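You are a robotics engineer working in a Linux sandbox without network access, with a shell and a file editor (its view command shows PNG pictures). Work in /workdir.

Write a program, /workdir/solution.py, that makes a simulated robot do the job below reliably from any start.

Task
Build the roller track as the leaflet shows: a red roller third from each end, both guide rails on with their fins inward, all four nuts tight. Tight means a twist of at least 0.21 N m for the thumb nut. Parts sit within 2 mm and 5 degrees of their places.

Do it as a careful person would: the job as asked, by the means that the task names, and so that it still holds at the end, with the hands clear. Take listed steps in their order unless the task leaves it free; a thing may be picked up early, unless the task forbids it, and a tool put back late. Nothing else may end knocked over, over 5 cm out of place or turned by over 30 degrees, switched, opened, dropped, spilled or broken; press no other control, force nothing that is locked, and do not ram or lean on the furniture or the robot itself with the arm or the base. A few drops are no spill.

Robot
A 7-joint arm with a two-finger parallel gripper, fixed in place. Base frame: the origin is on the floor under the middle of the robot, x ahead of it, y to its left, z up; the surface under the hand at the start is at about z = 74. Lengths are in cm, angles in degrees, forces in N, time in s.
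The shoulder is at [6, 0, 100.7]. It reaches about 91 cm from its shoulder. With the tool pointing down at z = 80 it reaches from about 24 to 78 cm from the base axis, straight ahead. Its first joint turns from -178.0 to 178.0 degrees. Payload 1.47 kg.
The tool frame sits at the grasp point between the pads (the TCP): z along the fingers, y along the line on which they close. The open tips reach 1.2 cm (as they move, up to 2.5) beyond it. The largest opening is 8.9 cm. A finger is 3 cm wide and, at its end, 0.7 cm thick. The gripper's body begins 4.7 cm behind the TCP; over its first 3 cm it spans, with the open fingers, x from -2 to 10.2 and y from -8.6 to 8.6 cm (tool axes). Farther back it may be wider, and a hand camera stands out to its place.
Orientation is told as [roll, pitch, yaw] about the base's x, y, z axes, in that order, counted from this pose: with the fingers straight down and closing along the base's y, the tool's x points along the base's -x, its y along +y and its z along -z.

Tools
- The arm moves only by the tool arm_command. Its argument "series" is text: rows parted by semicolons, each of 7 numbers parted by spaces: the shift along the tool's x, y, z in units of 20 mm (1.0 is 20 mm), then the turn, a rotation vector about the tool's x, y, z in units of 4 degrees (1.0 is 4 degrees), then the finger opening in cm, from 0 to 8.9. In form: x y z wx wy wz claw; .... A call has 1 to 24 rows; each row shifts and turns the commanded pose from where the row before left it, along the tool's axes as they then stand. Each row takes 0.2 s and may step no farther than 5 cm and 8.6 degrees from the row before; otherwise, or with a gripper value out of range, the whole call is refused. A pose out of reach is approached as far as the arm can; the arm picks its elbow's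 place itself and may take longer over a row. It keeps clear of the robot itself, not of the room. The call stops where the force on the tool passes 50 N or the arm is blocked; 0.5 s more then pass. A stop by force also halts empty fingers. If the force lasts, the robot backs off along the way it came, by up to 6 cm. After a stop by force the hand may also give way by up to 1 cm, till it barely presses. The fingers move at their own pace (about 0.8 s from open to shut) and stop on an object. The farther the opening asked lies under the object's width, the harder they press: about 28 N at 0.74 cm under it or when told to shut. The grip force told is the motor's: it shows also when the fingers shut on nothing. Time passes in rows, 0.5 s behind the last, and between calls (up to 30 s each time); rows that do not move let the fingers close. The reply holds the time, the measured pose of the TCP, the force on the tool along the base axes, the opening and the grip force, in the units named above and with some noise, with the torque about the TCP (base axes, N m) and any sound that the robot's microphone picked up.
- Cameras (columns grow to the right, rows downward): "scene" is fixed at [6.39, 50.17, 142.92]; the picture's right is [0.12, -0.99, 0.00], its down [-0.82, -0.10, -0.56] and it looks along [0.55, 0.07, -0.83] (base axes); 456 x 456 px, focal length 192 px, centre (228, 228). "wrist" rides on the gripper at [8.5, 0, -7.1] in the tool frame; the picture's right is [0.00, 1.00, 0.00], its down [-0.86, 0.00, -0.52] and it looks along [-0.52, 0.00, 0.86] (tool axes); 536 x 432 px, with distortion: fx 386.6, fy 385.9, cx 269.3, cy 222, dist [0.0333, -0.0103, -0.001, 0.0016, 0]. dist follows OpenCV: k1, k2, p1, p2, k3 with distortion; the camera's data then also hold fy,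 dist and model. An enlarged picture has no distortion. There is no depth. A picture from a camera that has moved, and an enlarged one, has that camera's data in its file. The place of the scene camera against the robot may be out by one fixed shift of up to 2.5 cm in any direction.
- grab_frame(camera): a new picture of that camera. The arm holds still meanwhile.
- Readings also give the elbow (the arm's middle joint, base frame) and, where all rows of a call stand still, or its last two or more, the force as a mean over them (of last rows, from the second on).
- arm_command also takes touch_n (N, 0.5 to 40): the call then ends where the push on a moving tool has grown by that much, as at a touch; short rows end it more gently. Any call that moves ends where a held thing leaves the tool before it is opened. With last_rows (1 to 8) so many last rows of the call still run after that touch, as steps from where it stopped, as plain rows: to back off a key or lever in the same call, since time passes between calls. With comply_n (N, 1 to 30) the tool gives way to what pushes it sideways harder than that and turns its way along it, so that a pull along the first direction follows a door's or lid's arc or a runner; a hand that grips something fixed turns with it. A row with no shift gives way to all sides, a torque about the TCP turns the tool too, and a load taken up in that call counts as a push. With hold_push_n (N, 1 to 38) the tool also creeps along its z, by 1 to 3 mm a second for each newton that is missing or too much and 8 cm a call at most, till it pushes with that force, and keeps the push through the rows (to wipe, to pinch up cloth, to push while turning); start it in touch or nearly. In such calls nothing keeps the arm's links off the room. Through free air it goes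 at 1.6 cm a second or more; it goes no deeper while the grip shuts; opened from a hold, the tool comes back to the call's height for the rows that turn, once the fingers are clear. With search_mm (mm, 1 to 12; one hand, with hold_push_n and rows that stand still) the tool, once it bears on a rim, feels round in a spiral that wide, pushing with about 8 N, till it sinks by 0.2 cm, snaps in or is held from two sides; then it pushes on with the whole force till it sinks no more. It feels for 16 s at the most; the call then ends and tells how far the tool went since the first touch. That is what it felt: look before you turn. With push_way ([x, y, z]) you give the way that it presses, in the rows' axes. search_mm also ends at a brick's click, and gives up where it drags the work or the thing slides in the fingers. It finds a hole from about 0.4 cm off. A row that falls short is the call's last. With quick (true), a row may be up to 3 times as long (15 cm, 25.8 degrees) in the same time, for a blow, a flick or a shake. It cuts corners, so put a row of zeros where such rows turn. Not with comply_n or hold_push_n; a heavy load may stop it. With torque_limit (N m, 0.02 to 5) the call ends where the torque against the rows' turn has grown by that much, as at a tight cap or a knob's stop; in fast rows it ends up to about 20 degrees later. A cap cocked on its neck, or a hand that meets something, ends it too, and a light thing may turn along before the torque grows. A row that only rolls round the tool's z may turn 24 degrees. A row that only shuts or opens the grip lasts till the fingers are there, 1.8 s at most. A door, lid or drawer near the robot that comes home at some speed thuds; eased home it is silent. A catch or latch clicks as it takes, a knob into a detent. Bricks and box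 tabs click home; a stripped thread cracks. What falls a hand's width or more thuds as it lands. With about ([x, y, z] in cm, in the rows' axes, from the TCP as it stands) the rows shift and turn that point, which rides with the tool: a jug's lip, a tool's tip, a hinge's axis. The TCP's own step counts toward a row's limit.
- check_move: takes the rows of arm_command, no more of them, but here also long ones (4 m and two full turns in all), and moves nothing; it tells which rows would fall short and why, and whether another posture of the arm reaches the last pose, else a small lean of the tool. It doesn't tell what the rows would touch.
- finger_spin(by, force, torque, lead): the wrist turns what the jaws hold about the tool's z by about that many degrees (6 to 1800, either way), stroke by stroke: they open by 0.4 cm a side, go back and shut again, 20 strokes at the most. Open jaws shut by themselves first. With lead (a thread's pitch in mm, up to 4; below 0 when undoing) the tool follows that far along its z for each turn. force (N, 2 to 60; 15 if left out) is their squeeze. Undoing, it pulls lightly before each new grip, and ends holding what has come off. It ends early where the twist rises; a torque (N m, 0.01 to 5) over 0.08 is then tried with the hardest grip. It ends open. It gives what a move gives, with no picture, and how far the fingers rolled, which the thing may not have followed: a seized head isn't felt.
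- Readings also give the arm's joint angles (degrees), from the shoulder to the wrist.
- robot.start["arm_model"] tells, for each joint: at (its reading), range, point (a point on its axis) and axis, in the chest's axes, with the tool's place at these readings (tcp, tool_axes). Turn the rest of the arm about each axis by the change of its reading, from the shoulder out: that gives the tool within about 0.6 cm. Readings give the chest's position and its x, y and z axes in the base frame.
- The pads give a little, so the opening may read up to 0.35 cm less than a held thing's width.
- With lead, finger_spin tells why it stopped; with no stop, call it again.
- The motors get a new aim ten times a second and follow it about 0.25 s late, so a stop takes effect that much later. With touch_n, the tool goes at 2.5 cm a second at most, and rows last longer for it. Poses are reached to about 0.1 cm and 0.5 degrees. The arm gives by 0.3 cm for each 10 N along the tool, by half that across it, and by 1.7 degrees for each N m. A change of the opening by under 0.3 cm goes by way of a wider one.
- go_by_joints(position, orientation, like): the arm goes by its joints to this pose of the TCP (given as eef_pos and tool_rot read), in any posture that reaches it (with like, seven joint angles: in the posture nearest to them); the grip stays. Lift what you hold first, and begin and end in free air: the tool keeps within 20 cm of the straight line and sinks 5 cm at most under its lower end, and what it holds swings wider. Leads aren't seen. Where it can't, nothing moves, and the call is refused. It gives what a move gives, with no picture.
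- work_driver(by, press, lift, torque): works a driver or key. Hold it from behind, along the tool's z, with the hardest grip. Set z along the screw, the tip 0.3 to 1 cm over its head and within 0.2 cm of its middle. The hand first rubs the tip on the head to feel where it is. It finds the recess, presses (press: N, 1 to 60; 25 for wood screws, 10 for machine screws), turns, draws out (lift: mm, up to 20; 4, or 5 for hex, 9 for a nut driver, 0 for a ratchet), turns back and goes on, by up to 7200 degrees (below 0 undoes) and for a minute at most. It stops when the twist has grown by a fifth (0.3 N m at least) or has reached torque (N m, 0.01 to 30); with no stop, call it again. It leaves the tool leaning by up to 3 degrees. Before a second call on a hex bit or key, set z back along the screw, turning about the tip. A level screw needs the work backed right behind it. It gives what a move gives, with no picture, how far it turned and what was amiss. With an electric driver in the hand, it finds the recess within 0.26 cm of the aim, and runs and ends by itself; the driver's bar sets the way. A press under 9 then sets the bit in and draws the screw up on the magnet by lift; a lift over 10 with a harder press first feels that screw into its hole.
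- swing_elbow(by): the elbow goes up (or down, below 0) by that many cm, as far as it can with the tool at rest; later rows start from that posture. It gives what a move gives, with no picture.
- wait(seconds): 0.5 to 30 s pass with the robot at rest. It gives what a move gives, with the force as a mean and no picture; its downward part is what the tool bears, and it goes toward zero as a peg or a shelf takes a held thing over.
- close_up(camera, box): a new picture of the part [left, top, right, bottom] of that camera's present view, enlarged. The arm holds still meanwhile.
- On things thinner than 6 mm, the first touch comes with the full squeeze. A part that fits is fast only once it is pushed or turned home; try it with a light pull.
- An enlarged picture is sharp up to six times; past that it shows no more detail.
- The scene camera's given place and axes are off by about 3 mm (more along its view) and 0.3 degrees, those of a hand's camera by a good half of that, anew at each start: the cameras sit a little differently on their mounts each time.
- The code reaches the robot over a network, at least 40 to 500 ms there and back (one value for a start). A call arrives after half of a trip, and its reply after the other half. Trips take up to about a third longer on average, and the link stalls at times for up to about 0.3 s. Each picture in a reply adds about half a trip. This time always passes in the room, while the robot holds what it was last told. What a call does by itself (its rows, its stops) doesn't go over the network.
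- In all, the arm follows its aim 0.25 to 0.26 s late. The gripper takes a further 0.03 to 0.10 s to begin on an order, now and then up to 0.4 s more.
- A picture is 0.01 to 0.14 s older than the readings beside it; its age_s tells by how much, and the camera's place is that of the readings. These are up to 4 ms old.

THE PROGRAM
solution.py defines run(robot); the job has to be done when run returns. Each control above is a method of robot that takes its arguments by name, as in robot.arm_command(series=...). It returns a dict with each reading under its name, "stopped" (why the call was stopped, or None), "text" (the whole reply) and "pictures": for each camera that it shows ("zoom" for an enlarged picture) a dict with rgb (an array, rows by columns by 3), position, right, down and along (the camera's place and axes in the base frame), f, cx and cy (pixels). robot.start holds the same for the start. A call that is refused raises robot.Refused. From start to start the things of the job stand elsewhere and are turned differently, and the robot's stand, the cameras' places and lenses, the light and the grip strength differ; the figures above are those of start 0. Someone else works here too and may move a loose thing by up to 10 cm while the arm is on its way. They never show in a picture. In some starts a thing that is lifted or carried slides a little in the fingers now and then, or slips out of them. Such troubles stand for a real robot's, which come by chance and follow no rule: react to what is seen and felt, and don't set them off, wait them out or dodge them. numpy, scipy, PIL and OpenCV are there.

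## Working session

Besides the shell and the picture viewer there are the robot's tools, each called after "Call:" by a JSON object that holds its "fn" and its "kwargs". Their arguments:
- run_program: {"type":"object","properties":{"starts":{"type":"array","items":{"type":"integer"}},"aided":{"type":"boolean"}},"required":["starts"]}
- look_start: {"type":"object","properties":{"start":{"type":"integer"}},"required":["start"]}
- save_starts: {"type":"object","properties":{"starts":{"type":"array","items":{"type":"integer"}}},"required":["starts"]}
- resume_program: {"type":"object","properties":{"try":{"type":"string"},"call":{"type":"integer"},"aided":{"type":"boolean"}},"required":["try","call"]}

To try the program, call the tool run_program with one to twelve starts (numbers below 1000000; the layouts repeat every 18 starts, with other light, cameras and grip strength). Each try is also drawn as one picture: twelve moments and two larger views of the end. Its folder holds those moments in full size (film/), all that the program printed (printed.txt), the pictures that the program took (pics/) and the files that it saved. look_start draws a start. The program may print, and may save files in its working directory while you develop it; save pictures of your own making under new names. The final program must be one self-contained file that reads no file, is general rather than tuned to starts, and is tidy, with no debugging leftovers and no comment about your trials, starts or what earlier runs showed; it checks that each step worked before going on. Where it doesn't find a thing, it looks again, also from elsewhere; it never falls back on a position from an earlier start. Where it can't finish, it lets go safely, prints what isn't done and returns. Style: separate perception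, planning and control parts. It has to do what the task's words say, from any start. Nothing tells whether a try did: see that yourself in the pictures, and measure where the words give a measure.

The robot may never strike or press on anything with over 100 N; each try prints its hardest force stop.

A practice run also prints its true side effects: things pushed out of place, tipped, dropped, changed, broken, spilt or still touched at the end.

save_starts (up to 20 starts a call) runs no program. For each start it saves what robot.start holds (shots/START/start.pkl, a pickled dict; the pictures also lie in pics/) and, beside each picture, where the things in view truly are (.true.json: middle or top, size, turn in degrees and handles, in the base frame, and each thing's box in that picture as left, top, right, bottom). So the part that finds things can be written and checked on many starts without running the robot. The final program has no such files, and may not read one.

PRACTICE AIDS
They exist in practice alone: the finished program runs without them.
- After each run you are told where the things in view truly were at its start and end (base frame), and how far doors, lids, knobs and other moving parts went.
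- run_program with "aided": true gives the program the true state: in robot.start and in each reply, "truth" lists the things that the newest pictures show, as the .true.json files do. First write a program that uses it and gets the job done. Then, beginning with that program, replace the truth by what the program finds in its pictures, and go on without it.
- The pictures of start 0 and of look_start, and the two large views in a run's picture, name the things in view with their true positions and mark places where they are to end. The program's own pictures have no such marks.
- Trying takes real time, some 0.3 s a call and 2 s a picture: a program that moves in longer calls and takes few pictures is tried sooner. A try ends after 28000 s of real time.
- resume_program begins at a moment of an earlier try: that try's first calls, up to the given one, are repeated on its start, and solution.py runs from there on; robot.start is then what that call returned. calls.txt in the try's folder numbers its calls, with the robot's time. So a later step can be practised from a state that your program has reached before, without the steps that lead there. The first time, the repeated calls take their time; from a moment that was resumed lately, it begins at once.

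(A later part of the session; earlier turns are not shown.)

```bash
cd /workdir/dev; cat src/p3_plan.py
```

```text
# =============================================================================
# Planning
# =============================================================================

SHOULDER = np.array([6.0, 0.0, 100.7])
WRIST_BACK, WRIST_ASIDE = 24.7, 7.6        # from the TCP to the wrist's middle joint
UPPER_ARM, FOREARM, FOREARM_KINK = 29.8, 35.1, 12.75
SAFE_HEIGHT = 10.5                 # of the TCP above the bench, at which the fingers clear all the work
CLUTTER_HEIGHT = 2.4               # of rests and loose parts
LEANS = range(-20, 61, 5)          # of the hand at the bench; beyond these the camera or the wrist would touch
MOST_TWIST = 135                   # of the hand against the arm

FLOOR_GAP = 0.25                   # fingertips above what lies under them
FIN_GRIP_X = 8.0                   # near enough to the rail's end for the camera to see the hole
RIGHTING_LEAN = 34                 # of the hand that lets go of a fallen rail, which then tips onto its plate

Grasp = namedtuple("Grasp", "tool opening cost release", defaults=[None])
Grasp.__doc__ = "How to take a part; `release` is the hand's lean to put it down with, if it cannot go on to its place."
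Drag = namedtuple("Drag", "tool shift")


def places(frame):
    """The places to fill, stage by stage, in the leaflet's order."""
    def slots(kind, indices):
        return [Place(kind, frame @ flat_pose(SLOT_X[i], 0, SEAT_Z, 90), f"{kind.name} in slot {i + 1}") for i in indices]

    sides = {"near": -1, "far": 1}
    black = sorted(set(range(len(SLOT_X))) - set(RED_SLOTS), key=lambda i: abs(SLOT_X[i]))
    return [slots(RED_ROLLER, RED_SLOTS), slots(BLACK_ROLLER, black),
            [Place(RAIL, frame @ flat_pose(0, side * STUD_Y, FRAME_TOP, 90 + 90 * side), f"{name} guide rail")
             for name, side in sides.items()],
            [Place(NUT, frame @ flat_pose(end * STUD_X, side * STUD_Y, FRAME_TOP + RAIL_THICKNESS, 0), f"{name} {hand} nut")
             for name, side in sides.items() for hand, end in (("left", -1), ("right", 1))]]


# ---- What the arm can do -----------------------------------------------------

def hand_rotation(camera_heading, lean=0.0):
    """The hand with its camera on the side of that heading, and its fingers leaning out towards it."""
    return turn("z", camera_heading + 180) @ turn("y", lean) @ HAND_DOWN


def bearing(point):
    return heading(point[:2] - SHOULDER[:2])


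def lean_of(tool):
    return 180 - tilt(tool)


def twist(tool):
    """How far the camera's side of the hand is turned from pointing away from the robot."""
    return wrap(heading(tool[:3, 0]) - bearing(tool[:3, 3]))


def strain(tool):
    """A cost for the arm's posture: high with the wrist straight, infinite out of reach or with the wrist too low."""
    along = tool[:3, 2]
    wrist = tool[:3, 3] - WRIST_BACK * along - SHOULDER
    aside = wrist - along * (wrist @ along)
    wrist = wrist - WRIST_ASIDE * aside / np.linalg.norm(aside)
    stretch = np.linalg.norm(wrist)
    hanging = lean_of(tool) > 52 and abs(twist(tool)) < 28 and tool[2, 3] < BENCH_Z + SAFE_HEIGHT
    if not 14 < stretch < 63.3 or abs(twist(tool)) > MOST_TWIST or hanging:
        return np.inf
    droop = np.degrees(np.arccos((FOREARM ** 2 + stretch ** 2 - UPPER_ARM ** 2) / (2 * FOREARM * stretch))
                       - np.arcsin(wrist[2] / stretch)) + FOREARM_KINK
    forearm = turn("z", heading(wrist)) @ turn("y", droop)[:, 0]
    bend = np.degrees(np.arccos(np.clip(forearm @ along, -1, 1)))
    return max(0, 20 - bend) / 20 + (twist(tool) / 180) ** 2 + max(0, lean_of(tool) - 45) * max(0, 65 - abs(twist(tool))) / 400


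def upright_posture(azimuth):
    return [azimuth, -20, 0, 120, 0, 50, 0]


def filled_box(solid, step):
    low, high = solid.min(axis=0), solid.max(axis=0)
    return box(*(np.linspace(a, b, int(np.ceil((b - a) / step)) + 1) for a, b in zip(low, high)))


@lru_cache(maxsize=None)
def hand_points(gap):
    """Points that fill the fingers, and points that fill the rest of the hand with its camera."""
    half = max(5.5, 4.15 + gap / 2)
    body = [box((-2, 2), (-half, half), (-4.7, -8)), box((-2, 10.2), (-5, 5), (-4.7, -12)),
            box((-4.5, 4.5), (-6, 6), (-8, -26))]
    return (np.vstack([filled_box(solid, 0.5) for solid in finger_solids(gap)]),
            np.vstack([filled_box(solid, 2.0) for solid in body]))


def room(points, blocks):
    """The least distance between the points and the blocks."""
    middle = points.mean(axis=0)
    radius = np.linalg.norm(points - middle, axis=1).max()
    return min([block.distance(points).min() for block in blocks if block.distance(middle) < radius + 3], default=3.0)


def hand_room(tool, gap, blocks):
    fingers, body = (apply(tool, points) for points in hand_points(gap))
    return min(room(fingers, blocks), room(body, blocks) - 0.8)


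def turning(start, goal):
    """How far the hand turns round the upright between two poses, by the way that does not wind up the wrist."""
    return twist(goal) - twist(start) + bearing(goal[:3, 3]) - bearing(start[:3, 3])


def route(start, goal, gap, scene):
    """Poses that lead to the goal above the work, clear of the leaflet, and without winding up the wrist."""
    safe = scene.bench + SAFE_HEIGHT
    first, last = (raised(end, max(0, safe - end[2, 3])) for end in (start, goal))
    shares = np.linspace(0, 1, 9)[1:-1]
    clearances = [hand_room(between(first, last, share), gap, scene.board()) for share in shares]
    ends = min(hand_room(end, gap, scene.board()) for end in (first, last))
    if abs(turning(start, goal)) < 150 and min(clearances) > min(ends - 0.2, 1.5):
        return [first, last, goal]
    above = np.r_[scene.frame[:2, 3], max(first[2, 3], last[2, 3])]
    return [first, pose(above, hand_rotation(bearing(above) + (twist(start) + twist(goal)) / 2)), last, goal]


def level_path(start, goal, corners):
    """Poses, a short step apart, that lead by way of the corners from one pose to above the other."""
    spots = np.array([start[:3, 3], *corners, goal[:3, 3]])
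    runs = np.cumsum(np.r_[0, np.linalg.norm(np.diff(spots[:, :2], axis=0), axis=1) + 1e-6])
    spin = turning(start, goal)
    unturned = swung(goal, -spin)
    angle = abs(spin) + np.linalg.norm(rotation_vector(start[:3, :3].T @ unturned[:3, :3]))
    return [pose([np.interp(share * runs[-1], runs, spots[:, axis]) for axis in (0, 1)] + [start[2, 3]],
                 swung(between(start, unturned, share), share * spin)[:3, :3])
            for share in np.linspace(0, 1, int(max(runs[-1] / 2, angle / 5)) + 2)]


def carrying_route(start, goal, kind, held, scene):
    """Poses that take a part to above the goal, low over what lies under it, and a nut round the rollers."""
    corners = apply(scene.frame, box((-19, 19), (-11.5, 11.5), (0,)))
    detours = [[], [scene.frame[:3, 3]]]
    if kind is NUT:
        detours += [[corner] for corner in corners] + list(permutations(corners, 2))
    needed = min(1.7, *(hand_room(raised(end, 3), kind.width, scene.board()) for end in (start, goal))) - 0.4

    def cost(path):
        exposure = sum(scene.over_frame(tool[:3, 3]) for tool in path) if kind is NUT else 0
        tight = min(hand_room(raised(tool, 3), kind.width, scene.board()) for tool in path[1::2]) < needed
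        return len(path) + 3 * exposure + 1000 * tight

    path = min((level_path(start, goal, detour) for detour in detours), key=cost)
    points = np.vstack([apply(held, filled_box(np.vstack(kind.solids + kind.covers), 1.0)),
                        *(filled_box(solid, 1.0) for solid in finger_solids(kind.width)), hand_points(kind.width)[1]])
    blocks, lifts = scene.work(), []
    for tool in path:
        placed = apply(tool, points)
        placed = placed[placed[:, 2] < placed[:, 2].min() + 6]
        tops = np.max([block.top_near(placed, 1.5) for block in blocks], axis=0).clip(scene.bench + CLUTTER_HEIGHT)
        lifts.append(np.max(tops + kind.headroom - placed[:, 2]))
    path = [raised(tool, max(lifts[max(0, index - 1):index + 2])) for index, tool in enumerate(path)]
    return path[:1] + path


# ---- Where to look from ------------------------------------------------------

def camera_aimed_at(point, distance, rotation, mount):
    """The tool pose that puts the point in the middle of the picture."""
    return pose(point - rotation @ apply(mount, (0, 0, distance)), rotation)


def survey_pose(azimuth, radius=47, lean=38):
    return pose(SHOULDER + turn("z", azimuth) @ (radius, 0, 12), hand_rotation(azimuth, lean))


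def viewpoint(point, distance, mount, scene, lean=22, swing=0):
    """A pose that shows the point from about that distance, lean and side, as the arm and the leaflet allow."""
    def cost(option):
        tool, other_lean = option
        return strain(tool) + abs(other_lean - lean) / 60 + max(0, 2 - hand_room(tool, OPEN, scene.board()))

    options = [(camera_aimed_at(point, distance, hand_rotation(bearing(point) + swing, other), mount), other)
               for other in range(-8, 65, 6)]
    return min(options, key=cost)[0]


def side_viewpoints(part, mount, scene):
    """Two poses that show a part closely from sides as far apart as the arm and the leaflet allow."""
    middle, tools = apply(part.pose, part.kind.centre), []
    for side in (-1, 1):
        options = (camera_aimed_at(middle, 0.7 * part.kind.viewing_distance, hand_rotation(bearing(middle) + side * swing, lean), mount)
                   for lean, swing in product((0, 20, 40, 55), (80, 55, 30)))
        tools += [tool for tool in options if strain(tool) < np.inf and hand_room(tool, OPEN, scene.obstacles()) > 1][:1]
    return tools


def margin_viewpoints(frame, mount):
    """Poses that show the bench behind the frame and in front of it."""
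    return [camera_aimed_at(apply(frame, (0, y, 0)), 38, hand_rotation(heading(frame[:3, 1]), lean), mount)
            for y, lean in ((12, 30), (-8, 15))]


def frame_viewpoints(frame, mount):
    """Poses that show the frame from sides far enough apart to tell the error of the camera's mount."""
    ahead = heading(frame[:3, 1])
    return [camera_aimed_at(apply(frame, (x, y, FRAME_TOP)), distance, hand_rotation(ahead + swing, lean), mount)
            for x, y, swing, lean, distance in ((0, 3, 0, 25, 32), (0, 3, 80, 0, 28), (-11, 3, 0, 0, 18),
                                                (11, 3, 0, 0, 18), (0, 3, -80, 0, 28))]


def inspection_viewpoints(frame, mount):
    """Poses that show what lies on the frame: from above, from both ends and from behind."""
    ahead = heading(frame[:3, 1])
    return [camera_aimed_at(apply(frame, (x, y, FRAME_TOP)), distance, hand_rotation(ahead + swing, lean), mount)
            for x, y, swing, lean, distance in ((0, -1.5, 0, 25, 36), (-2, 0, 80, 0, 34), (0, -3, 0, -8, 27),
                                                (2, 0, -80, 0, 34))]


def lookouts(frame):
    """Poses that show the bench round the frame: first the likely places, then nearer and wider ones."""
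    middle = bearing(frame[:3, 3])
    return ([survey_pose(middle + swing) for swing in (0, 34, -34)]
            + [survey_pose(middle + swing, 42, 5) for swing in (-40, 0, 40)]
            + [survey_pose(middle + swing, 58, 30) for swing in (45, 15, -15, -45)])


def overview(frame, mount):
    """A pose that shows all the places."""
    return camera_aimed_at(apply(frame, (0, -1.5, FRAME_TOP)), 36, hand_rotation(heading(frame[:3, 1]), 25), mount)


def choose_part(place, scene, failed):
    """A part that lies on the work, or else one that suits the place, is surely seen and has given no trouble."""
    def cost(part):
        if part.kind is NUT:
            effort = spacing(part.pose, place.pose)
        elif part.kind is RAIL:
            effort = abs(wrap(heading(part.pose[:3, 0]) - heading(place.pose[:3, 0]))) / 4
        else:
            ends = apply(inverse(scene.frame), [part.pose[:3, 3], place.pose[:3, 3]])[:, 0]
            effort = spacing(part.pose, scene.frame) + 30 * (ends.prod() < 0)
        effort -= 100 * scene.over_frame(part.pose[:3, 3])
        troubles = sum(part.kind.blocks(part.pose)[0].distance(tool[:3, 3]) < 2.5 for tool in failed)
        return effort + (40 if part.kind is RAIL else 100) * (1 - part.sureness) + 15 * troubles

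    return min(scene.loose(place.kind), key=cost, default=None)


# ---- How to take hold --------------------------------------------------------

def above_floor(tool, gap, floor):
    """The pose, raised if need be till its fingers end at the height `floor`."""
    return raised(tool, max(0, floor - apply(tool, finger_corners(gap))[:, 2].min()))


def finger_corners(gap):
    return np.vstack(finger_solids(gap))


def at_tip(point, rotation, x=0.0):
    """The tool pose that brings the end of the shut fingers, `x` off their middle, to the point."""
    return pose(point - rotation @ (x, 0, TIP), rotation)


def along_part(part, end):
    """The hand upright over the part, with its camera towards that end."""
    return part.pose[:3, :3] @ hand_rotation(90 - 90 * end)


def roller_grasps(part, scene):
    for end, shift, lean, opening, depth in product((1, -1), (0, 1.5, -1.5, 3, -3), (0, 15, 30), (2.4, 1.9), (0.6, 0.3, 0.15)):
        rotation = along_part(part, end) @ turn("y", lean)
        tool = at_tip(apply(part.pose, (end * shift, 0, -depth)), rotation)
        cost = abs(shift) / 2 + lean / 10 + (2.4 - opening) + 5 * (0.6 - depth)
        yield Grasp(above_floor(tool, opening, scene.bench + 0.15), opening, cost)


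def rail_grasps(part, scene):
    return chain(fin_grasps(part) if tilt(part.pose) < 60 else (), plate_grasps(part) if tilt(part.pose) > 35 else ())


def fin_grasps(part):
    for end, lean, play in product((1, -1), (0, 6, -6, 12, -12, 18, -18), (0.6, 0.3)):
        opening = FIN_THICKNESS + 2 * play + round(1.6 * abs(np.sin(np.radians(lean))), 1)
        spot = apply(part.pose, (end * FIN_GRIP_X, FIN_Y, RAIL_THICKNESS + FLOOR_GAP))
        tool = at_tip(spot, along_part(part, end) @ turn("x", lean))
        yield Grasp(above_floor(tool, opening, spot[2]), opening, abs(lean) / 6 + 0.6 - play)


def plate_grasps(part):
    """A rail that has fallen over is taken by the upper edge of its plate; on the fin's side only its ends are bare."""
    up = np.sign(part.pose[2, 1])
    edge, runs = (RAIL_FRONT, (-13.4, 13.4)) if up > 0 else (RAIL_BACK, (0, -6, 6, -13.4, 13.4))
    for run, end, lean, play in product(runs, (1, -1), range(-42, 43, 6), (0.5, 0.3)):
        rotation = part.pose[:3, :3] @ turn("x", -90 * up) @ hand_rotation(90 - 90 * end) @ turn("x", lean)
        tool = at_tip(apply(part.pose, (run, edge - up * 0.65, RAIL_THICKNESS / 2)) + 0.65 * rotation[:, 2], rotation)
        opening = RAIL_THICKNESS + 2 * play + round(1.3 * abs(np.sin(np.radians(lean))), 1)
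        cost = 6 + abs(run) / 10 + (lean / 20) ** 2 + (lean_of(tool) / 25) ** 2 + 0.5 - play
        yield Grasp(above_floor(tool, opening, RAIL.underside(part.pose) + FLOOR_GAP), opening, cost, RIGHTING_LEAN)


@lru_cache(maxsize=None)
def nut_pinch(*states):
    """Where in the tool's axes to have a nut's head, and how far inside the pads that is.

    The states are pairs of the hand's lean and the nut's slant, at which the fingers must clear what the nut rests on.
    """
    xs, depths = np.linspace(-FINGER_HALF_WIDTH, FINGER_HALF_WIDTH, 61), []
    for lean, slant in states:
        height = -NUT.underside(NUT.centred(np.zeros(3), turn("y", slant))) - (FLOOR_GAP if slant == lean == 0 else 0.16)
        corner = (FINGER_HALF_WIDTH + np.sign(lean) * xs) * abs(np.sin(np.radians(lean)))
        depths.append((height - corner) / np.cos(np.radians(lean)))
    depths = np.min(depths, axis=0)
    holds = np.minimum(depths, FINGER_HALF_WIDTH - np.abs(xs))
    best = np.argmax(holds - 0.01 * np.abs(xs))
    return np.array([xs[best], 0, TIP - depths[best]]), holds[best]


def nut_moves(slant, sense):
    """Leans at which to take and to release a nut, with the slant that this leaves and a cost.

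    Leaning the hand farther out turns the nut towards upright if `sense` is 1, and away from it if that is -1.  An
    upside-down nut goes on its edge first.  A nut that is let go nearly upright or on edge falls the rest of the way.
    """
    for lean, (goal, slack) in product(LEANS, ((0, 20), (90, 10), (180, 0))):
        release = int(np.clip(lean + sense * (slant - goal), LEANS[0], LEANS[-1]))
        left = slant - sense * (release - lean)
        if goal < slant + 45 and abs(left - goal) <= slack:
            yield lean, release, left, 3 + goal / 6 + (abs(lean) + abs(release)) / 16 + abs(left - goal) / 8


def nut_grasps(part, scene):
    middle, slant = apply(part.pose, NUT_HEAD), int(round(tilt(part.pose)))
    if slant % 180:
        ways = [(heading(part.pose[:3, 2]), 1), (heading(part.pose[:3, 2]) + 180, -1)]
    else:
        ways = [(bearing(middle) + swing, -1) for swing in range(-120, 121, 10)]
    for way, sense in ways:
        for lean, release, left, cost in nut_moves(slant, sense):
            head, hold = nut_pinch((lean, slant), (release, left))
            rotation = hand_rotation(way, lean)
            if slant == lean == 0:
                cost, release = 0, None
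            for play in (0.55, 0.3) * int(hold > 0.1):
                yield Grasp(pose(middle - rotation @ head, rotation), 2 * (NUT_RADIUS + play),
                            cost + (0.55 - play) + 4 * max(0, 0.5 - hold), release)


GRASPS = {RED_ROLLER: roller_grasps, BLACK_ROLLER: roller_grasps, RAIL: rail_grasps, NUT: nut_grasps}


def hover(tool, scene):
    return raised(tool, max(6.0, scene.bench + SAFE_HEIGHT - tool[2, 3]))


def bench_room(tool, gap, bare, scene):
    """The room on the bench round the part of the fingers that is as low as loose things are."""
    fingers = apply(tool, hand_points(gap)[0])
    return bare(fingers[fingers[:, 2] < max(scene.bench + 2, fingers[:, 2].min() + 0.1)]).min()


def choose_grasp(part, scene, blocks, bare=None, failed=(), least=0.1):
    """The easiest grasp with room for the hand, unlike the failed ones; `bare` tells the room on the bench."""
    best = Grasp(None, None, np.inf)
    for grasp in sorted(GRASPS[part.kind](part, scene), key=lambda grasp: grasp.cost):
        if grasp.cost >= best.cost:
            break
        cost = grasp.cost + strain(grasp.tool) + strain(hover(grasp.tool, scene))
        cost += sum(2 * (grasp.tool[:3, 1] @ tool[:3, 1]) ** 2 for tool in failed if spacing(tool, grasp.tool) < 2)
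        if cost >= best.cost:
            continue
        space = hand_room(grasp.tool, grasp.opening, blocks)
        if space < least:
            continue
        if bare is not None:
            space = min(space, bench_room(grasp.tool, grasp.opening, bare, scene))
        cost += 3 * max(0, 0.7 - space)
        if cost < best.cost:
            best = grasp._replace(cost=cost)
    return best if best.tool is not None else None


def pressing_poses(part):
    """Upright poses in which the shut fingers rest on the part: on an upright rail, behind its fin or beyond it."""
    if part.kind is RAIL and tilt(part.pose) > 35:
        spots = [max(box((x,), (RAIL_BACK, RAIL_FRONT), (0, RAIL_THICKNESS)), key=part.pose[2, :3].dot) for x in (0, -4, 4)]
    elif part.kind is RAIL:
        spots = [(x, y, RAIL_THICKNESS) for x, y in ((0, -0.68), (-13.2, 0.3), (13.2, 0.3), (-13.2, 0.9), (13.2, 0.9))]
    else:
        spots = [(0, 0, NUT_HEIGHT if part.kind is NUT else ROLLER_RADIUS)]
    for spot, swing in product(spots, range(0, 360, 180 if part.kind is RAIL else 45)):
        yield at_tip(apply(part.pose, spot), hand_rotation(heading(part.pose[:3, 0]) + swing))


def choose_drag(part, scene, failed=()):
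    """The shortest slide under the fingertips that takes the part to where it can be grasped."""
    blocks = scene.obstacles(but=part)
    body = filled_box(part.kind.solids[0], 0.7)
    aside = heading(part.pose[:3, 0]) + 90
    squeeze = min(0.3, room(apply(part.pose, body), blocks) - 0.05)
    tools = [tool for tool in pressing_poses(part)
             if strain(tool) + strain(hover(tool, scene)) < np.inf and hand_room(tool, 0, blocks) > 0.05]
    tools.sort(key=lambda tool: sum(spacing(tool, other) < 1.5 for other in failed))
    for length, swing in product((1, 1.5, 2, 3, 4, 6, 8, 11), (0, 180, 45, -45, 135, -135, 90, -90)):
        shift = turn("z", aside + swing) @ (length, 0, 0)
        steps = [shift * share for share in np.linspace(0, 1, int(length) + 2)[1:]]
        if any(room(apply(shifted(part.pose, step), body), blocks) < squeeze for step in steps) \
                or choose_grasp(part._replace(pose=shifted(part.pose, shift)), scene, blocks, least=0.6) is None:
            continue
        for tool in tools:
            if all(hand_room(stop, 0, blocks) > 0.05 and strain(stop) < np.inf
                   for stop in (shifted(tool, step) for step in steps)):
                return Drag(tool, shift)
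    return None


def easier(part, grasp, scene, blocks):
    """Whether a nut that has been put down at its pose can be taken upright, or else more easily than by this grasp."""
    middle, slant = apply(part.pose, NUT_HEAD), 90 * round(tilt(part.pose) / 90)
    if slant == 0:
        beyond = middle + turn("z", bearing(middle)) @ (1.0, 0, -1)
        return strain(hover(at_tip(beyond, hand_rotation(bearing(middle))), scene)) < np.inf
    settled = NUT.resting(np.r_[middle[:2], scene.bench], turn("z", heading(part.pose[:3, 2])) @ turn("y", slant))
    following = choose_grasp(part._replace(pose=settled), scene, blocks, least=0.8)
    return following is not None and following.cost < min(grasp.cost - 2, slant / 6)


def choose_resting_place(part, grasp, scene, bare):
    """The pose in which to put a nut down beside the frame, so that the next grasp is an easier one."""
    blocks, held, options = scene.obstacles(but=part), inverse(grasp.tool) @ part.pose, []
    for x, y in product(range(-18, 19, 3), (-12, 12, 13.5, 15)):
        spot = apply(scene.frame, (x, y, 0))
        space = min(bare(spot[None])[0], room(spot[None] + (0, 0, 0.5), blocks) + 1.5)
        for swing in range(-120, 121, 15) if space > 2.6 else ():
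            placement = NUT.resting(spot, hand_rotation(bearing(spot) + swing, grasp.release) @ held[:3, :3])
            tool = placement @ inverse(held)
            cost = strain(tool) + strain(hover(tool, scene)) + max(0, 4.5 - space) + spacing(tool, grasp.tool) / 20
            options.append((cost + (y < 0), placement, tool))
    for cost, placement, tool in sorted(options, key=lambda option: option[0]):
        if cost < np.inf and hand_room(tool, grasp.opening, blocks) > 1 and bench_room(tool, grasp.opening, bare, scene) > 0.7 \
                and easier(part._replace(pose=placement), grasp, scene, blocks):
            return placement
    return None


def choose_righting_place(part, grasp, scene):
    """The pose in which to stand a fallen rail on the rollers, leaning towards upright, and the way that it will tip."""
    up, blocks = np.sign(part.pose[2, 1]), scene.obstacles(but=part)
    held = squared_up(FALLEN_RAIL, inverse(grasp.tool) @ part.pose)

    def option(yaw, y):
        along = (scene.frame @ flat_pose(0, 0, 0, yaw))[:3, :3]
        placement = RAIL.resting(apply(scene.frame, (0, y, FRAME_TOP)), along @ turn("x", up * (90 - grasp.release)))
        tool = placement @ inverse(held)
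        cost = strain(tool) + strain(hover(tool, scene)) + abs(turning(grasp.tool, tool)) / 90 + abs(y) / 4
        return cost if hand_room(raised(tool, 0.3), grasp.opening, blocks) > 0.1 else np.inf, placement, up * along[:, 1]

    cost, placement, way = min((option(yaw, y) for yaw in (0, 180) for y in (0, -2, 2)), key=lambda result: result[0])
    return (placement, way) if cost < np.inf else None


# ---- How to put down ---------------------------------------------------------

def on_stud(part, place):
    return part.kind is NUT and tilt(part.pose) < 20 and spacing(part.pose, place.pose) < 0.4


def placing_pose(place, held, tool):
    """The tool pose that brings a part, held at `held` in the tool's axes, to the place."""
    if place.kind is NUT:
        rotation = hand_rotation(bearing(place.pose[:3, 3]))
        return pose(place.pose[:3, 3] - rotation @ held[:3, 3], rotation)
    options = [place.pose @ flat_pose(0, 0, 0, yaw) @ inverse(held) for yaw in ((0, 180) if place.kind in ROLLERS else (0,))]
    return min(options, key=lambda option: abs(twist(option)) + 0.01 * abs(twist(option) - twist(tool)))
```

```bash
cd /workdir/dev; cat src/p4_control.py; cat devfoot.py
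```

```text
# =============================================================================
# Control
# =============================================================================

class Setback(Exception):
    """A step did not work out; another attempt may."""


class Arm:
    """Moves the hand between poses in the base frame and takes pictures."""

    def __init__(self, robot):
        self.robot = robot
        self.opening = OPEN
        self.correction = np.eye(4)
        self._read(robot.start)
        self.aim = self.tool.copy()
        self.mount = inverse(self.tool) @ camera_pose(robot.start["pictures"]["wrist"])

    def _call(self, name, **arguments):
        try:
            return getattr(self.robot, name)(**arguments)
        except self.robot.Refused as refusal:
            raise Setback(f"the robot refused a move: {refusal}") from None

    def _read(self, reply):
        self.tool = pose(reply["eef_pos"], turn("xyz", reply["tool_rot"]) @ HAND_DOWN)
        self.gap, self.joints = reply["finger_gap"], reply["joint angles"]
        self.stopped = reply["stopped"]

    def _track(self, reply, aim):
        """Keeps the commanded pose, which the robot does not report, in step with the readings."""
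        self._read(reply)
        miss = inverse(aim) @ self.tool
        arrived = not self.stopped and np.linalg.norm(miss[:3, 3]) < 0.8 \
            and np.linalg.norm(rotation_vector(miss[:3, :3])) < 2.0
        self.aim = aim if arrived else self.tool.copy()
        return arrived

    def _rows(self, start, goal, step):
        """Rows along the straight line, each with the pose that it leads to."""
        shift = goal[:3, 3] - start[:3, 3]
        spin = rotation_vector(start[:3, :3].T @ goal[:3, :3])
        count = int(np.ceil(max(np.linalg.norm(shift) / step, np.linalg.norm(spin) / 8.0, 1e-6)))
        rows, here = [], start
        for _ in range(count):
            move = np.r_[here[:3, :3].T @ shift, spin] / count
            here = here @ small_pose(move)
            rows.append((np.r_[move[:3] / 2, move[3:] / 4, self.opening], here))
        return rows

    def move(self, *goals, opening=None, step=4.0, rest=0, **options):
        """Goes straight from goal to goal, then rests for so many rows; tells whether it got there."""
        if opening is not None:
            self.opening = opening
        rows, here = [], self.aim
        for goal in goals:
            rows += self._rows(here, goal, step)
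            here = goal
        rows += self._rows(here, here, step) * rest
        for first in range(0, len(rows), 24):
            batch = rows[first:first + 24]
            series = "; ".join(" ".join(f"{number:.5f}" for number in row) for row, _ in batch)
            if not self._track(self._call("arm_command", series=series, **options), batch[-1][1]):
                return False
        return True

    def settle(self, goal, points=((0, 0, 0),), tolerance=0.05):
        """Goes to the goal and corrects the aim till these points of the tool are level with their places."""
        arrived = self.move(goal, step=2.0, rest=1)
        for attempt in range(8):
            misses = apply(goal, points) - apply(self.tool, points)
            if not arrived or np.linalg.norm(misses[:, :2], axis=1).max() < tolerance * (1 + attempt / 8):
                break
            spin = rotation_vector(self.tool[:3, :3].T @ goal[:3, :3])
            arrived = self.move(shifted(self.aim, 0.6 * (goal[:3, 3] - self.tool[:3, 3]))
                                @ small_pose(np.r_[0, 0, 0, 0.6 * spin * (np.abs(spin) > 0.12)]), rest=1)
        return arrived

    def lower(self, depth, push, step=0.15):
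        """Goes down by that much, or till it pushes that hard; tells whether it touched."""
        return not self.move(raised(self.aim, -depth), step=step, touch_n=push)

    def rise(self, height, step=2.0):
        return self.move(raised(self.aim, height), step=step)

    def slide(self, shift, push):
        """Moves along a surface while pressing on it."""
        self.move(shifted(self.aim, shift), step=0.25, hold_push_n=push)
        self.aim = self.tool.copy()

    def feel_in(self):
        """Feels round for the hole, pressing down; tells whether the load sank into it."""
        self.move(self.aim, rest=1, hold_push_n=8, search_mm=5)
        self.aim = self.tool.copy()
        return "sank" in (self.stopped or "")

    def grip(self, opening):
        self.move(self.aim, opening=opening)

    def wait(self, seconds=0.5):
        self._read(self._call("wait", seconds=seconds))

    def holds(self, kind):
        return self.opening == 0 and abs(self.gap - kind.width) < 0.3

    def screw(self, torque, by=1800):
        """Turns what is between the fingers for a while; tells how far."""
        reply = self._call("finger_spin", by=by, torque=torque, lead=np.copysign(THREAD_PITCH_MM, by))
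        self._read(reply)
        self.aim, self.opening = self.tool.copy(), max(self.gap, 2 * NUT_RADIUS + 0.8)
        return reply.get("fingers rolled", 0)

    def swing(self, goal):
        """Goes to the goal by the joints, with the elbow up."""
        angles = Rotation.from_matrix(goal[:3, :3] @ HAND_DOWN).as_euler("xyz", degrees=True)
        posture = upright_posture(bearing(goal[:3, 3]))
        try:
            reply = self._call("go_by_joints", position=goal[:3, 3].tolist(), orientation=angles.tolist(), like=posture)
        except Setback:
            return self.move(goal)
        return self._track(reply, goal)

    def look(self):
        picture = self._call("grab_frame", camera="wrist")["pictures"]["wrist"]
        return View(picture, camera_pose(picture) @ self.correction, self.tool, self.gap)


# ---- development recorder ----
import pickle as _pk, time as _time
class _Rec:
    def __init__(s,robot):
        s.r=robot; s.start=robot.start; s.Refused=robot.Refused; s.n=0; s.log=open('log.txt','w'); s.last=robot.start; s.pics=[]
    def note(s,*a):
        print('#',*[np.round(x,3).tolist() if isinstance(x,(np.ndarray,float)) else x for x in a],file=s.log,flush=True)
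    def hook(s,job,path):
        if 'HOOK' in globals(): HOOK(job,path)
    def __getattr__(s,name):
        f=getattr(s.r,name)
        def g(**k):
            s.n+=1
            try: r=f(**k)
            except s.Refused as e:
                print(s.n,name,'REFUSED',e,file=s.log,flush=True); raise
            kk={a:b for a,b in k.items() if a!='series'}
            if 'eef_pos' in r:
                s.last={a:b for a,b in r.items() if a not in('truth','pictures')}
                extra={a:b for a,b in r.items() if a not in ('truth','pictures','text','t','eef_pos','tool_rot','force','ft_torque','finger_gap','finger_force','joint angles','elbow','chest position','chest axes','stopped',"joints allow a turn about the tool's z of") and not a.startswith('stopped in')}
                print(s.n,name[:6],len(k.get('series','').split(';')),kk or '','t',r['t'],r['eef_pos'],r['tool_rot'],'F',r['force'],'T',r['ft_torque'],'g',r['finger_gap'],r['finger_force'],'J',[round(x) for x in r['joint angles']],(r['stopped'] or '')[:90],extra or '',file=s.log,flush=True)
            else: print(s.n,name,kk,'' if r.get('pictures') else r['text'],file=s.log,flush=True)
            for p in r.get('pictures',{}).values():
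                _pk.dump(dict(pic=p,read=s.last,n=s.n),open('p%04d.pkl'%s.n,'wb'))
            return r
        return g
_run=run
def run(robot):
    global REC
    REC=_Rec(robot); np.set_printoptions(suppress=True,linewidth=200)
    _run(REC)
```

```bash
cd /workdir/dev; cat src/p5_job.py
```

```text
# =============================================================================
# The job
# =============================================================================

ATTEMPTS = 8                       # for each place
TORQUES = (0.3, 0.3, 0.3, 0.26, 0.23)      # N m, by spell of turning; the last ones suit a grip that slips early


class Job:
    """Fills the places one by one, checking each step by sight or touch."""

    def __init__(self, robot):
        self.arm = Arm(robot)
        self.scene, self.stages = None, []
        self.load = None           # the part in the hand, where it was taken from
        self.held = None           # its pose in the tool's axes
        self.failed = []           # grasps that did not work
        self.troubled = False      # whether something may have fallen onto the frame

    def build(self):
        self.locate_frame()
        self.survey()
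        for stage in self.stages:
            for _ in range(3):
                for place in self.vacancies(stage):
                    self.fill(place)
                self.review(stage)
                if not self.vacancies(stage):
                    break
            else:
                raise Setback("parts do not stay in their places")
        self.review(self.all_places())

    def all_places(self):
        return [place for stage in self.stages for place in stage]

    def vacancies(self, among):
        return [place for place in among if not self.scene.has(place)]

    def fill(self, place):
        for attempt in range(ATTEMPTS):
            try:
                REC.note('=====', place.name, attempt)  #DEV
                if attempt:
                    self.take_in(self.look_at(place))
                self.fetch(place)
                if place.kind is NUT:
                    self.seat_nut(place)
                else:
                    self.seat(place)
                self.confirm(place)
                return
            except Setback as setback:
                print(f"{place.name}: {setback}")
                REC.note('SETBACK', str(setback))  #DEV
                self.troubled = True
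                self.clear_hand()
        raise Setback(f"gave up on the {place.name}")

    # ---- Moving and looking

    def go(self, goal, opening):
        """Tells whether the empty hand got to the goal."""
        return self.arm.move(*route(self.arm.aim, goal, self.arm.gap, self.scene), opening=opening, rest=2)

    def travel(self, goal, opening):
        if not self.go(goal, opening):
            raise Setback("the hand did not get where it was sent")

    def raise_elbow(self):
        """Brings the elbow back up if it has wandered to one side, or the forearm back if it has rolled over."""
        if abs(self.arm.joints[2]) > 40 or abs(self.arm.joints[4]) > 100:
            above = overview(self.scene.frame, self.arm.mount)
            self.arm.move(*route(self.arm.aim, above, self.arm.gap, self.scene))
            self.arm.swing(above)

    def look(self, goal=None):
        if goal is not None:
            self.travel(goal, OPEN)
        view = self.arm.look()
        view.screens = self.scene.screens()
        return view

    def look_at(self, thing):
        kind = thing.kind
        return self.look(viewpoint(apply(thing.pose, kind.centre), kind.viewing_distance, self.arm.mount, self.scene))

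    def take_in(self, view):
        """Updates the scene with what the view shows of the parts that are still needed."""
        self.scene.update(view, dict.fromkeys(place.kind for place in self.vacancies(self.all_places())))

    def locate_frame(self):
        """Sweeps the bench till the frame is in view, then measures it and the camera's mount from several sides."""
        arm, start = self.arm, bearing(self.arm.tool[:3, 3])
        for azimuth in sorted(range(-90, 121, 30), key=lambda azimuth: abs(azimuth - start)):
            arm.swing(survey_pose(azimuth))
            arm.wait()
            frame = find_frame(arm.look())
            if frame is None:
                continue
            self.scene, views = Scene(frame), []
            for tool in frame_viewpoints(frame, arm.mount):
                self.go(tool, OPEN)
                views.append(arm.look())
            frame, correction, fit = fit_frame(views, frame, (10, 5, 2, 1.5), 0.25)
            REC.note('frame', frame[:3, 3], heading(frame[:, 0]), fit.values, fit.support)  #DEV
            if fit.support > 0.7:
                self.scene, self.stages, arm.correction = Scene(frame), places(frame), correction
                _pk.dump((frame, correction), open('cal.pkl', 'wb'))  #DEV
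                return
        raise Setback("the frame is not to be seen")

    def survey(self):
        views = [self.look(tool) for tool in lookouts(self.scene.frame)[:3]]
        self.scene.leaflet = find_leaflet(views, self.scene.frame)
        for view in views:
            view.screens = self.scene.screens()
            self.take_in(view)
        REC.note('leaflet', None if self.scene.leaflet is None else self.scene.leaflet[:3, 3], [(p.kind.name, p.pose[:3, 3].round(1).tolist(), round(float(p.sureness), 2)) for p in self.scene.parts])  #DEV

    def review(self, among):
        """Looks these places over, and counts as vacant those whose part is not seen there."""
        view = self.look(overview(self.scene.frame, self.arm.mount))
        for place in among:
            if not self.in_place(place, view):
                self.scene.vacate(place)

    def in_place(self, place, view):
        """Whether the view, or failing that a second one with it, shows the part in place; a rail takes two."""
        if place.kind is not RAIL and seen_in_place(place, [view]):
            return True
        return seen_in_place(place, [view, self.look_at(place)])

    def find(self, place):
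        """A loose part for the place, with a fresh close view of it."""
        elsewhere = iter(lookouts(self.scene.frame) + [overview(self.scene.frame, self.arm.mount)])
        for _ in range(40):
            hint = choose_part(place, self.scene, self.failed)
            if hint is None:
                lookout = next(elsewhere, None)
                if lookout is None:
                    break
                if self.go(lookout, OPEN):
                    self.take_in(self.look())
                continue
            self.scene.forget(hint)
            view, known = self.look_at(hint), list(self.scene.parts)
            self.take_in(view)
            fresh = [part for part in self.scene.loose(place.kind) if not any(part is old for old in known)]
            REC.note('hint', hint.pose[:3, 3], float(hint.sureness), [(p.pose[:3, 3].round(1).tolist(), round(float(p.sureness), 2)) for p in fresh])  #DEV
            part = min(fresh, key=lambda part: spacing(part.pose, hint.pose), default=None)
            if part is not None and spacing(part.pose, hint.pose) < 1.5:
                if part.sureness > 0.55:
                    return part, view
                self.scene.forget(part)
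        raise Setback(f"no loose {place.kind.name} is to be seen")

    def find_fallen(self, kind):
        """A roller that lies on the frame since a setback, if there is one, and a view of it."""
        if not (self.troubled and kind in ROLLERS):
            return None, None
        views = [self.look() for tool in inspection_viewpoints(self.scene.frame, self.arm.mount) if self.go(tool, OPEN)]
        part = fallen_roller(kind, views, self.scene) if len(views) > 2 else None
        self.troubled = part is not None
        if part is None:
            return None, None
        for other in self.scene.loose(kind):
            if self.scene.over_frame(other.pose[:3, 3]):
                self.scene.forget(other)
        return part, views[0]

    def measure(self, part, view):
        """The part as further views show it, from more sides if it lies oddly; None if it is no longer there."""
        grasp, views = self.plan_grasp(part, view), [view]
        if grasp is not None:
            views.append(self.look(hover(grasp.tool, self.scene)))
        placement, plain = refit(part, views, self.scene.bench)
        if not plain:
            views += [self.look(tool) for tool in side_viewpoints(part, self.arm.mount, self.scene)]
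            placement, _ = refit(part, views, self.scene.bench, [placement])
        part = self.scene.replace(part, placement)
        if still_there(part, views[-1]):
            return part
        REC.note('moved')  #DEV
        self.scene.forget(part)
        self.take_in(views[-1])
        return None

    # ---- Taking hold

    def fetch(self, place):
        """Ends with a part for the place in the hand, or with a nut that already sits on the place's stud."""
        for _ in range(7):
            self.raise_elbow()
            part, view = self.find_fallen(place.kind)
            if part is None:
                part, view = self.find(place)
                part = self.measure(part, view)
            if part is None:
                continue
            if on_stud(part, place):
                return self.scene.forget(part)
            grasp = self.plan_grasp(part, view)
            if grasp is None:
                self.drag(part)
            elif grasp.release is None:
                return self.pick(part, grasp)
            elif part.kind is NUT:
                self.reposition(part, grasp, view)
            else:
                self.right_rail(part, grasp)
        raise Setback("could not get hold of the part")

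    def plan_grasp(self, part, view):
        bench = self.scene.bench
        bare = free_bench(view, part, bench) if part.kind.underside(part.pose) < bench + 0.3 else None
        return choose_grasp(part, self.scene, self.scene.obstacles(but=part), bare, self.failed)

    def pick(self, part, grasp):
        arm = self.arm
        REC.note('grasp', grasp.tool[:3, 3], 'tw', twist(grasp.tool), 'lean', lean_of(grasp.tool), grasp.opening, grasp.cost, grasp.release)  #DEV
        self.failed.append(grasp.tool)
        self.travel(hover(grasp.tool, self.scene), grasp.opening)
        arm.settle(raised(grasp.tool, 2.0), tolerance=0.07 if part.kind is NUT else 0.12)
        touched = arm.lower(arm.tool[2, 3] - grasp.tool[2, 3], 4, step=0.4)
        if touched and arm.tool[2, 3] - grasp.tool[2, 3] > part.kind.shortfall:
            raise Setback("the fingers met something on the way down")
        arm.grip(0)
        if not arm.holds(part.kind):
            raise Setback("the fingers did not close on the part")
        self.scene.forget(part)
        self.held = squared_up(part.kind, inverse(arm.tool) @ part.pose)
        self.load = part._replace(pose=arm.tool @ self.held)
        self.failed.pop()

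    def check_load(self):
        """Notes where to look for the load if it is no longer between the fingers."""
        if self.load is not None and not self.arm.holds(self.load.kind):
            kind, last = self.load.kind, self.arm.tool @ self.held
            self.load = None
            spot = np.r_[apply(last, kind.centre)[:2], self.scene.bench]
            self.scene.parts.append(Part(kind, kind.resting(spot, turn("z", heading(last[:3, 0]))), 1.0))
            raise Setback("the part slipped out of the fingers")

    def drag(self, part):
        """Slides a part that lies too close to something out into the open."""
        arm, drag = self.arm, choose_drag(part, self.scene, self.failed)
        self.failed.append(part.pose if drag is None else drag.tool)
        if drag is None:
            raise Setback("there is no room for the fingers")
        REC.note('drag', drag.tool[:3, 3], drag.shift)  #DEV
        self.travel(hover(drag.tool, self.scene), 0)
        arm.settle(raised(drag.tool, 2.0), tolerance=0.1)
        if arm.lower(2.4, 3, step=0.2) and arm.tool[2, 3] - drag.tool[2, 3] < 0.3:
            arm.slide(drag.shift, 6)
            self.scene.replace(part, shifted(part.pose, drag.shift))
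        arm.move(hover(arm.aim, self.scene), step=1.5)

    def reposition(self, part, grasp, view):
        """Puts a nut that is far away or not upright down again, nearer or turned towards upright."""
        views = chain([view], (self.look(tool) for tool in margin_viewpoints(self.scene.frame, self.arm.mount)))
        for view in views:
            placement = choose_resting_place(part, grasp, self.scene, free_bench(view, part, self.scene.bench))
            if placement is not None:
                self.pick(part, grasp)
                return self.put_down(placement @ inverse(part.pose) @ grasp.tool @ self.held)
        self.failed.append(grasp.tool)
        raise Setback("there is no free spot for the nut")

    def right_rail(self, part, grasp):
        """Stands a rail that has fallen over on the rollers, and tips it onto its plate."""
        choice = choose_righting_place(part, grasp, self.scene)
        if choice is None:
            self.failed.append(grasp.tool)
            raise Setback("there is no room to turn the rail over")
        placement, way = choice
        self.scene.forget(part)
        self.pick(part._replace(kind=FALLEN_RAIL), grasp)
        self.put_down(placement, 3 * way + (0, 0, 1))
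        self.scene.parts.append(Part(RAIL, pose(placement[:3, 3], turn("z", heading(placement[:3, 0]))), 1.0))

    # ---- Putting down

    def carry(self, goal):
        """Takes the load to above the tool pose `goal`."""
        arm = self.arm
        path = carrying_route(arm.aim, goal, self.load.kind, self.held, self.scene)
        REC.hook(self, path)  #DEV
        arrived = arm.move(*path, step=2.1, rest=2)
        self.check_load()
        if not arrived:
            raise Setback("the part did not get where it was sent")

    def approach(self, place, height, points, tolerance):
        """Brings the load that high over the place, by where the camera shows it in the fingers."""
        arm = self.arm
        self.carry(placing_pose(place, self.held, arm.tool))
        held = fit_held(place.kind, arm.look(), self.held)
        if held is None:
            arm.wait()
            self.check_load()
            raise Setback("the part is not where it should be in the fingers")
        self.held = held
        goal = raised(placing_pose(place, held, arm.tool), height)
        if spacing(goal, arm.aim) > 0.5:
            self.carry(goal)
        arm.settle(goal, apply(held, points), tolerance)
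        self.check_load()
        REC.note('miss', apply(inverse(place.pose), apply(arm.tool @ held, points)))  #DEV

    def height_over(self, place):
        return (self.arm.tool @ self.held)[2, 3] - place.pose[2, 3]

    def let_go(self, retreat=None):
        arm = self.arm
        arm.grip(self.load.kind.width + 2 * self.load.kind.leeway)
        self.load = None
        if retreat is not None:
            arm.move(shifted(arm.aim, retreat), step=0.4, touch_n=8)
        arm.move(hover(arm.aim, self.scene), step=1.5)

    def put_down(self, placement, retreat=None):
        """Leaves the load lying loose at that pose; the open fingers may first retreat by a shift."""
        arm, tool = self.arm, placement @ inverse(self.held)
        self.carry(tool)
        arm.settle(raised(tool, 1.2), tolerance=0.15)
        arm.lower(1.7, 3)
        self.check_load()
        self.scene.parts.append(self.load._replace(pose=placement))
        self.let_go(retreat)

    def press_home(self, place, slack):
        """Lowers the load, a little harder each time that it catches on an edge; tells whether it went home."""
        for push in (4, 7, 7):
            self.arm.lower(self.height_over(place) + 0.3, push)
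            self.check_load()
            REC.note('height', self.height_over(place), apply(inverse(place.pose), apply(self.arm.tool @ self.held, place.kind.ends))[[0, -1]])  #DEV
            if self.height_over(place) < slack:
                return True
        return False

    def seat(self, place):
        """Puts a roller into its slots, or a rail over its studs."""
        if place.kind is RAIL:
            height, points, tolerance, slack = 1.9, box((-STUD_X, STUD_X), (0,), (0,)), 0.07, 0.45
        else:
            height, points, tolerance, slack = 1.4, place.kind.ends, 0.08, 0.35
        for _ in range(3):
            self.approach(place, height, points, tolerance)
            if self.press_home(place, slack):
                return self.let_go()
        raise Setback("the part does not go home")

    def seat_nut(self, place):
        """Sets the nut on its stud, unless it is there already, and screws it down."""
        arm = self.arm
        if self.load is None:
            tool = at_tip(apply(place.pose, (0, 0, ON_STUD + FLOOR_GAP)), hand_rotation(bearing(place.pose[:3, 3])))
            self.travel(hover(tool, self.scene), NUT.width + 1.4)
            arm.settle(raised(tool, 2.0), tolerance=0.07)
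            if arm.lower(2.0, 3, step=0.3):
                raise Setback("the fingers met something on the way down")
        else:
            self.start_nut(place)
        self.tighten(place)

    def start_nut(self, place):
        """Lowers the nut till the stud's tip is in its hole, and leaves the hand in line with the stud."""
        arm = self.arm
        for _ in range(3):
            self.approach(place, 1.3, [(0, 0, 0)], 0.05)
            touched = arm.lower(self.height_over(place) - 0.2, 3, step=0.1)
            self.check_load()
            REC.note('height', self.height_over(place), apply(inverse(place.pose), (arm.tool @ self.held)[:3, 3]))  #DEV
            if touched and (abs(self.height_over(place) - ON_STUD) < 0.13 or arm.feel_in()):
                self.check_load()
                REC.note('height', self.height_over(place), apply(inverse(place.pose), (arm.tool @ self.held)[:3, 3]))  #DEV
                if self.height_over(place) > 0.35 and spacing(arm.tool @ self.held, place.pose) < 0.55:
                    break
        else:
            raise Setback("the nut does not go onto its stud")
        self.load = None
        if spacing(arm.tool, place.pose) > 0.25:
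            arm.grip(NUT.width + 1.2)
            self.centre_on(place)

    def centre_on(self, place):
        tool = self.arm.tool
        self.arm.move(pose((*place.pose[:2, 3], tool[2, 3]), hand_rotation(heading(tool[:3, 0]))))

    def tighten(self, place):
        """Turns the nut till the twist rises, then feels whether it is down on the rail."""
        arm = self.arm
        for torque in TORQUES:
            arm.screw(torque)
            if arm.stopped:
                break
            self.centre_on(place)
        if "torque asked" not in (arm.stopped or ""):
            raise Setback(f"the nut did not get tight: {arm.stopped or 'it goes on turning'}")
        top = at_tip(apply(place.pose, (0, 0, NUT_HEIGHT)), hand_rotation(heading(arm.tool[:3, 0])))
        arm.move(raised(top, 1.5), step=1.0)
        arm.grip(0)
        touched = arm.lower(2.0, 3)
        excess = arm.tool[2, 3] - top[2, 3]
        REC.note('nut top', excess, touched)  #DEV
        arm.move(hover(arm.aim, self.scene), step=1.5)
        if not touched or excess > 0.25:
            raise Setback("the nut is not down on the rail")

    def confirm(self, place):
        self.arm.grip(OPEN)
        if not self.in_place(place, self.look()):
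            raise Setback("the part is not seen in its place")
        self.scene.filled.append(place)

    def clear_hand(self):
        """Puts back what the hand holds, and lifts the hand clear of the work."""
        arm = self.arm
        if self.load is not None:
            try:
                self.put_down(self.load.pose)
            except Setback as setback:
                print(f"{setback} while it was being put back")
        if self.load is not None:
            arm.lower(arm.tool[2, 3] - self.scene.bench, 3, step=0.4)
            self.let_go()
        if self.scene is not None and arm.tool[2, 3] < self.scene.bench + SAFE_HEIGHT - 0.5:
            if arm.opening == 0:
                arm.grip(min(OPEN, arm.gap + 0.6))
            arm.move(hover(arm.aim, self.scene), step=1.5)

    def report(self):
        if not self.stages:
            return "Not done: nothing has been built."
        left = [place.name for place in self.vacancies(self.all_places())]
        return f"Not done: {', '.join(left)}." if left else "The roller track is built."


def run(robot):
    job = Job(robot)
    for step in (job.build, job.clear_hand):
        try:
            step()
        except Setback as setback:
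            print(f"Stopped: {setback}")
    print(job.report())
```

```bash
cd /workdir/dev; cat x_head.py x_cfg.py x_body.py; cat common.py; cat lg.sh; cat ed.py; cat t_show.py; ls ../runs/018_start6 | head -20; ls ../runs/018_start6/ | wc -l
```

```text
LAYOUTS={0: [38.72, 38.87], 1: [42.24, 35.29], 2: [44.79, -4.88], 3: [45.78, 24.8], 4: [46.06, 31.76], 5: [27.89, 42.27], 6: [50.21, 0.15], 7: [49.28, 35.38], 8: [42.23, 35.37], 9: [39.05, 31.74], 10: [42.41, 35.04], 11: [49.49, 35.59], 12: [45.8, 31.72], 13: [42.3, 28.25], 14: [42.15, 42.24], 15: [54.72, -5.02], 16: [42.25, 35.28], 17: [45.99, 38.78]}
def layout(job): return min(LAYOUTS,key=lambda i:np.linalg.norm(job.scene.frame[:2,3]-LAYOUTS[i]))
SEED=2; SPAN=(0.45,1.0); LEANS_X=(0,45,55,55); MODES={2:'rollers',6:'rollers'}
import random
DROPS={}; NOW=[None]
def HOOK(job,path):
    kind=job.load.kind; key=NOW[0]; n=DROPS.get(key,0)
    if n>=LIMIT.get(kind.name,0) or (kind is NUT and tilt(job.load.pose)>30): return
    DROPS[key]=n+1; arm=job.arm
    k=max(2,int(len(path)*random.uniform(*SPAN)))
    arm.move(*path[:k],step=2.1)
    rest=path[k:k+2] or [path[-1]]
    lean=0
    if kind is NUT:
        lean=random.choice(LEANS_X)
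        if lean:
            t=raised(pose(arm.aim[:3,3],hand_rotation(heading(arm.aim[:3,0]),lean)),2.0)
            if strain(t)<np.inf and hand_room(t,3,job.scene.obstacles())>0.5: arm.move(t); rest=[t]
    REC.note('DROP',kind.name,k,len(path),'lean',lean,apply(inverse(job.scene.frame),(arm.tool@job.held)[:3,3]))
    arm.move(*rest,step=2.1,opening=arm.gap+1.2)
    arm.grip(0)
    job.check_load()
def _tighten(self,place):
    self.arm.screw(0.3,500); self.arm.move(hover(self.arm.aim,self.scene),step=1.5)
Job.tighten=_tighten
_sip=seen_in_place
def seen_in_place(place,views):
    return _sip(place._replace(pose=raised(place.pose,0.5)) if place.kind is NUT else place,views)
def _build(self):
    global ATTEMPTS, LIMIT
    ATTEMPTS=5
    self.locate_frame(); self.survey()
    i=layout(self); random.seed(SEED+i); mode=MODES.get(i,"rails")
    if mode=='rollers': todo=self.stages[0]+self.stages[1]; LIMIT={'red roller':1,'black roller':1}
    elif mode=='rails': todo=self.stages[2]; LIMIT={'rail':3}
    else: todo=self.stages[2]+self.stages[3]; LIMIT={'rail':mode=='both','nut':2}
    for place in todo:
        NOW[0]=place.name
        try: self.fill(place)
        except Setback as s: print('GAVE UP',s); self.clear_hand()
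    self.review(todo)
Job.build=_build
import pickle,sys,glob,time,json
exec(''.join(open(f).read() for f in sorted(glob.glob('/workdir/dev/src/p*.py'))))
def mkview(s):
    r=s['read']; tool=pose(r['eef_pos'],Rotation.from_euler('xyz',r['tool_rot'],degrees=True).as_matrix()@HAND_DOWN)
    return View(s['pic'],camera_pose(s['pic']),tool,r['finger_gap'])
def survey(i): return [mkview(s) for s in pickle.load(open(f'/workdir/dev/survey/{i}.pkl','rb'))]
def truth(i):
    T={}
    for s in pickle.load(open(f'/workdir/dev/survey/{i}.pkl','rb')):
        for t in s['truth']: T[(t['name'],tuple(t['centre']))]=t
    return list(T.values())
def draw(view,pts,sc=1,im=None,col=(255,0,255),camera=None):
    if im is None: im=cv2.resize(np.uint8(view.rgb[:,:,::-1]),None,fx=sc,fy=sc,interpolation=cv2.INTER_CUBIC)
    for u,v in (view.project(pts,camera)+.5)*sc-.5:
        if 0<=u<im.shape[1]-1 and 0<=v<im.shape[0]-1: im[int(round(v)),int(round(u))]=col
    return im
def tile(ims,cols,out='/workdir/dev/v.png'):
    H=max(i.shape[0] for i in ims);W=max(i.shape[1] for i in ims)
    M=np.zeros(((len(ims)+cols-1)//cols*H,cols*W,3),np.uint8)
    for k,i in enumerate(ims): M[k//cols*H:k//cols*H+i.shape[0],k%cols*W:k%cols*W+i.shape[1]]=i
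    cv2.imwrite(out,M)
np.set_printoptions(suppress=True,linewidth=200)
def pics(run): return [pickle.load(open(f,'rb')) for f in sorted(glob.glob(f'/workdir/runs/{run}/p0*.pkl'))]
class _R:
    def note(s,*a):
        if getattr(s,'on',True): print('#',*[np.round(x,3).tolist() if isinstance(x,(np.ndarray,float)) else x for x in a])
REC=_R()
class Run:
    def __init__(s,run):
        s.dir=f'/workdir/runs/{run}'; s.frame,s.corr=pickle.load(open(s.dir+'/cal.pkl','rb')); s.scene=Scene(s.frame)
    def view(s,n):
        v=mkview(pickle.load(open(f'{s.dir}/p{n:04d}.pkl','rb'))); v.camera=v.camera@s.corr; v.screens=s.scene.screens(); return v
def overlay(v,kind,p,sc=2,im=None):
    pts=apply(p,kind.edges(v,p).points); return draw(v,pts[v.shows(pts)],sc,im)
#!/bin/bash
grep -E "^#|grab_frame" /workdir/runs/$1/log.txt | awk '/grab_frame/{n=$1;next}{print n,$0}' | grep -vE "${2:-held|free|miss|check}" | sed 's/np.float64//g; s/# //' | cut -c1-${3:-170}
def sub(p,*pairs):
    p='/workdir/dev/src/'+p; s=open(p).read()
    for a,b in zip(pairs[::2],pairs[1::2]):
        assert s.count(a)==1,(p,a,s.count(a)); s=s.replace(a,b)
    open(p,'w').write(s)
def cut(p,start,end,new):
    p='/workdir/dev/src/'+p; s=open(p).read()
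    assert s.count(start)==1,(start,s.count(start)); i=s.index(start); j=s.index(end,i+1) if end else len(s)
    open(p,'w').write(s[:i]+new+s[j:])
from common import *
run=sys.argv[1]; ns=eval(sys.argv[2]); sc=float(sys.argv[3]) if len(sys.argv)>3 else 1
ims=[]
for n in ns:
    s=pickle.load(open(f'../runs/{run}/p{n:04d}.pkl','rb'))
    im=cv2.resize(np.uint8(s['pic']['rgb'][:,:,::-1]),None,fx=sc,fy=sc,interpolation=cv2.INTER_CUBIC).copy()
    cv2.putText(im,str(n),(5,22),0,0.7,(0,0,255),2); ims.append(im)
tile(ims,3 if sc<1.3 else 2)
cal.pkl
calls.txt
film
film.png
log.txt
p0003.pkl
p0005.pkl
p0007.pkl
p0009.pkl
p0011.pkl
p0013.pkl
p0015.pkl
p0017.pkl
p0019.pkl
p0021.pkl
p0023.pkl
p0034.pkl
p0036.pkl
p0038.pkl
p0040.pkl
261
```

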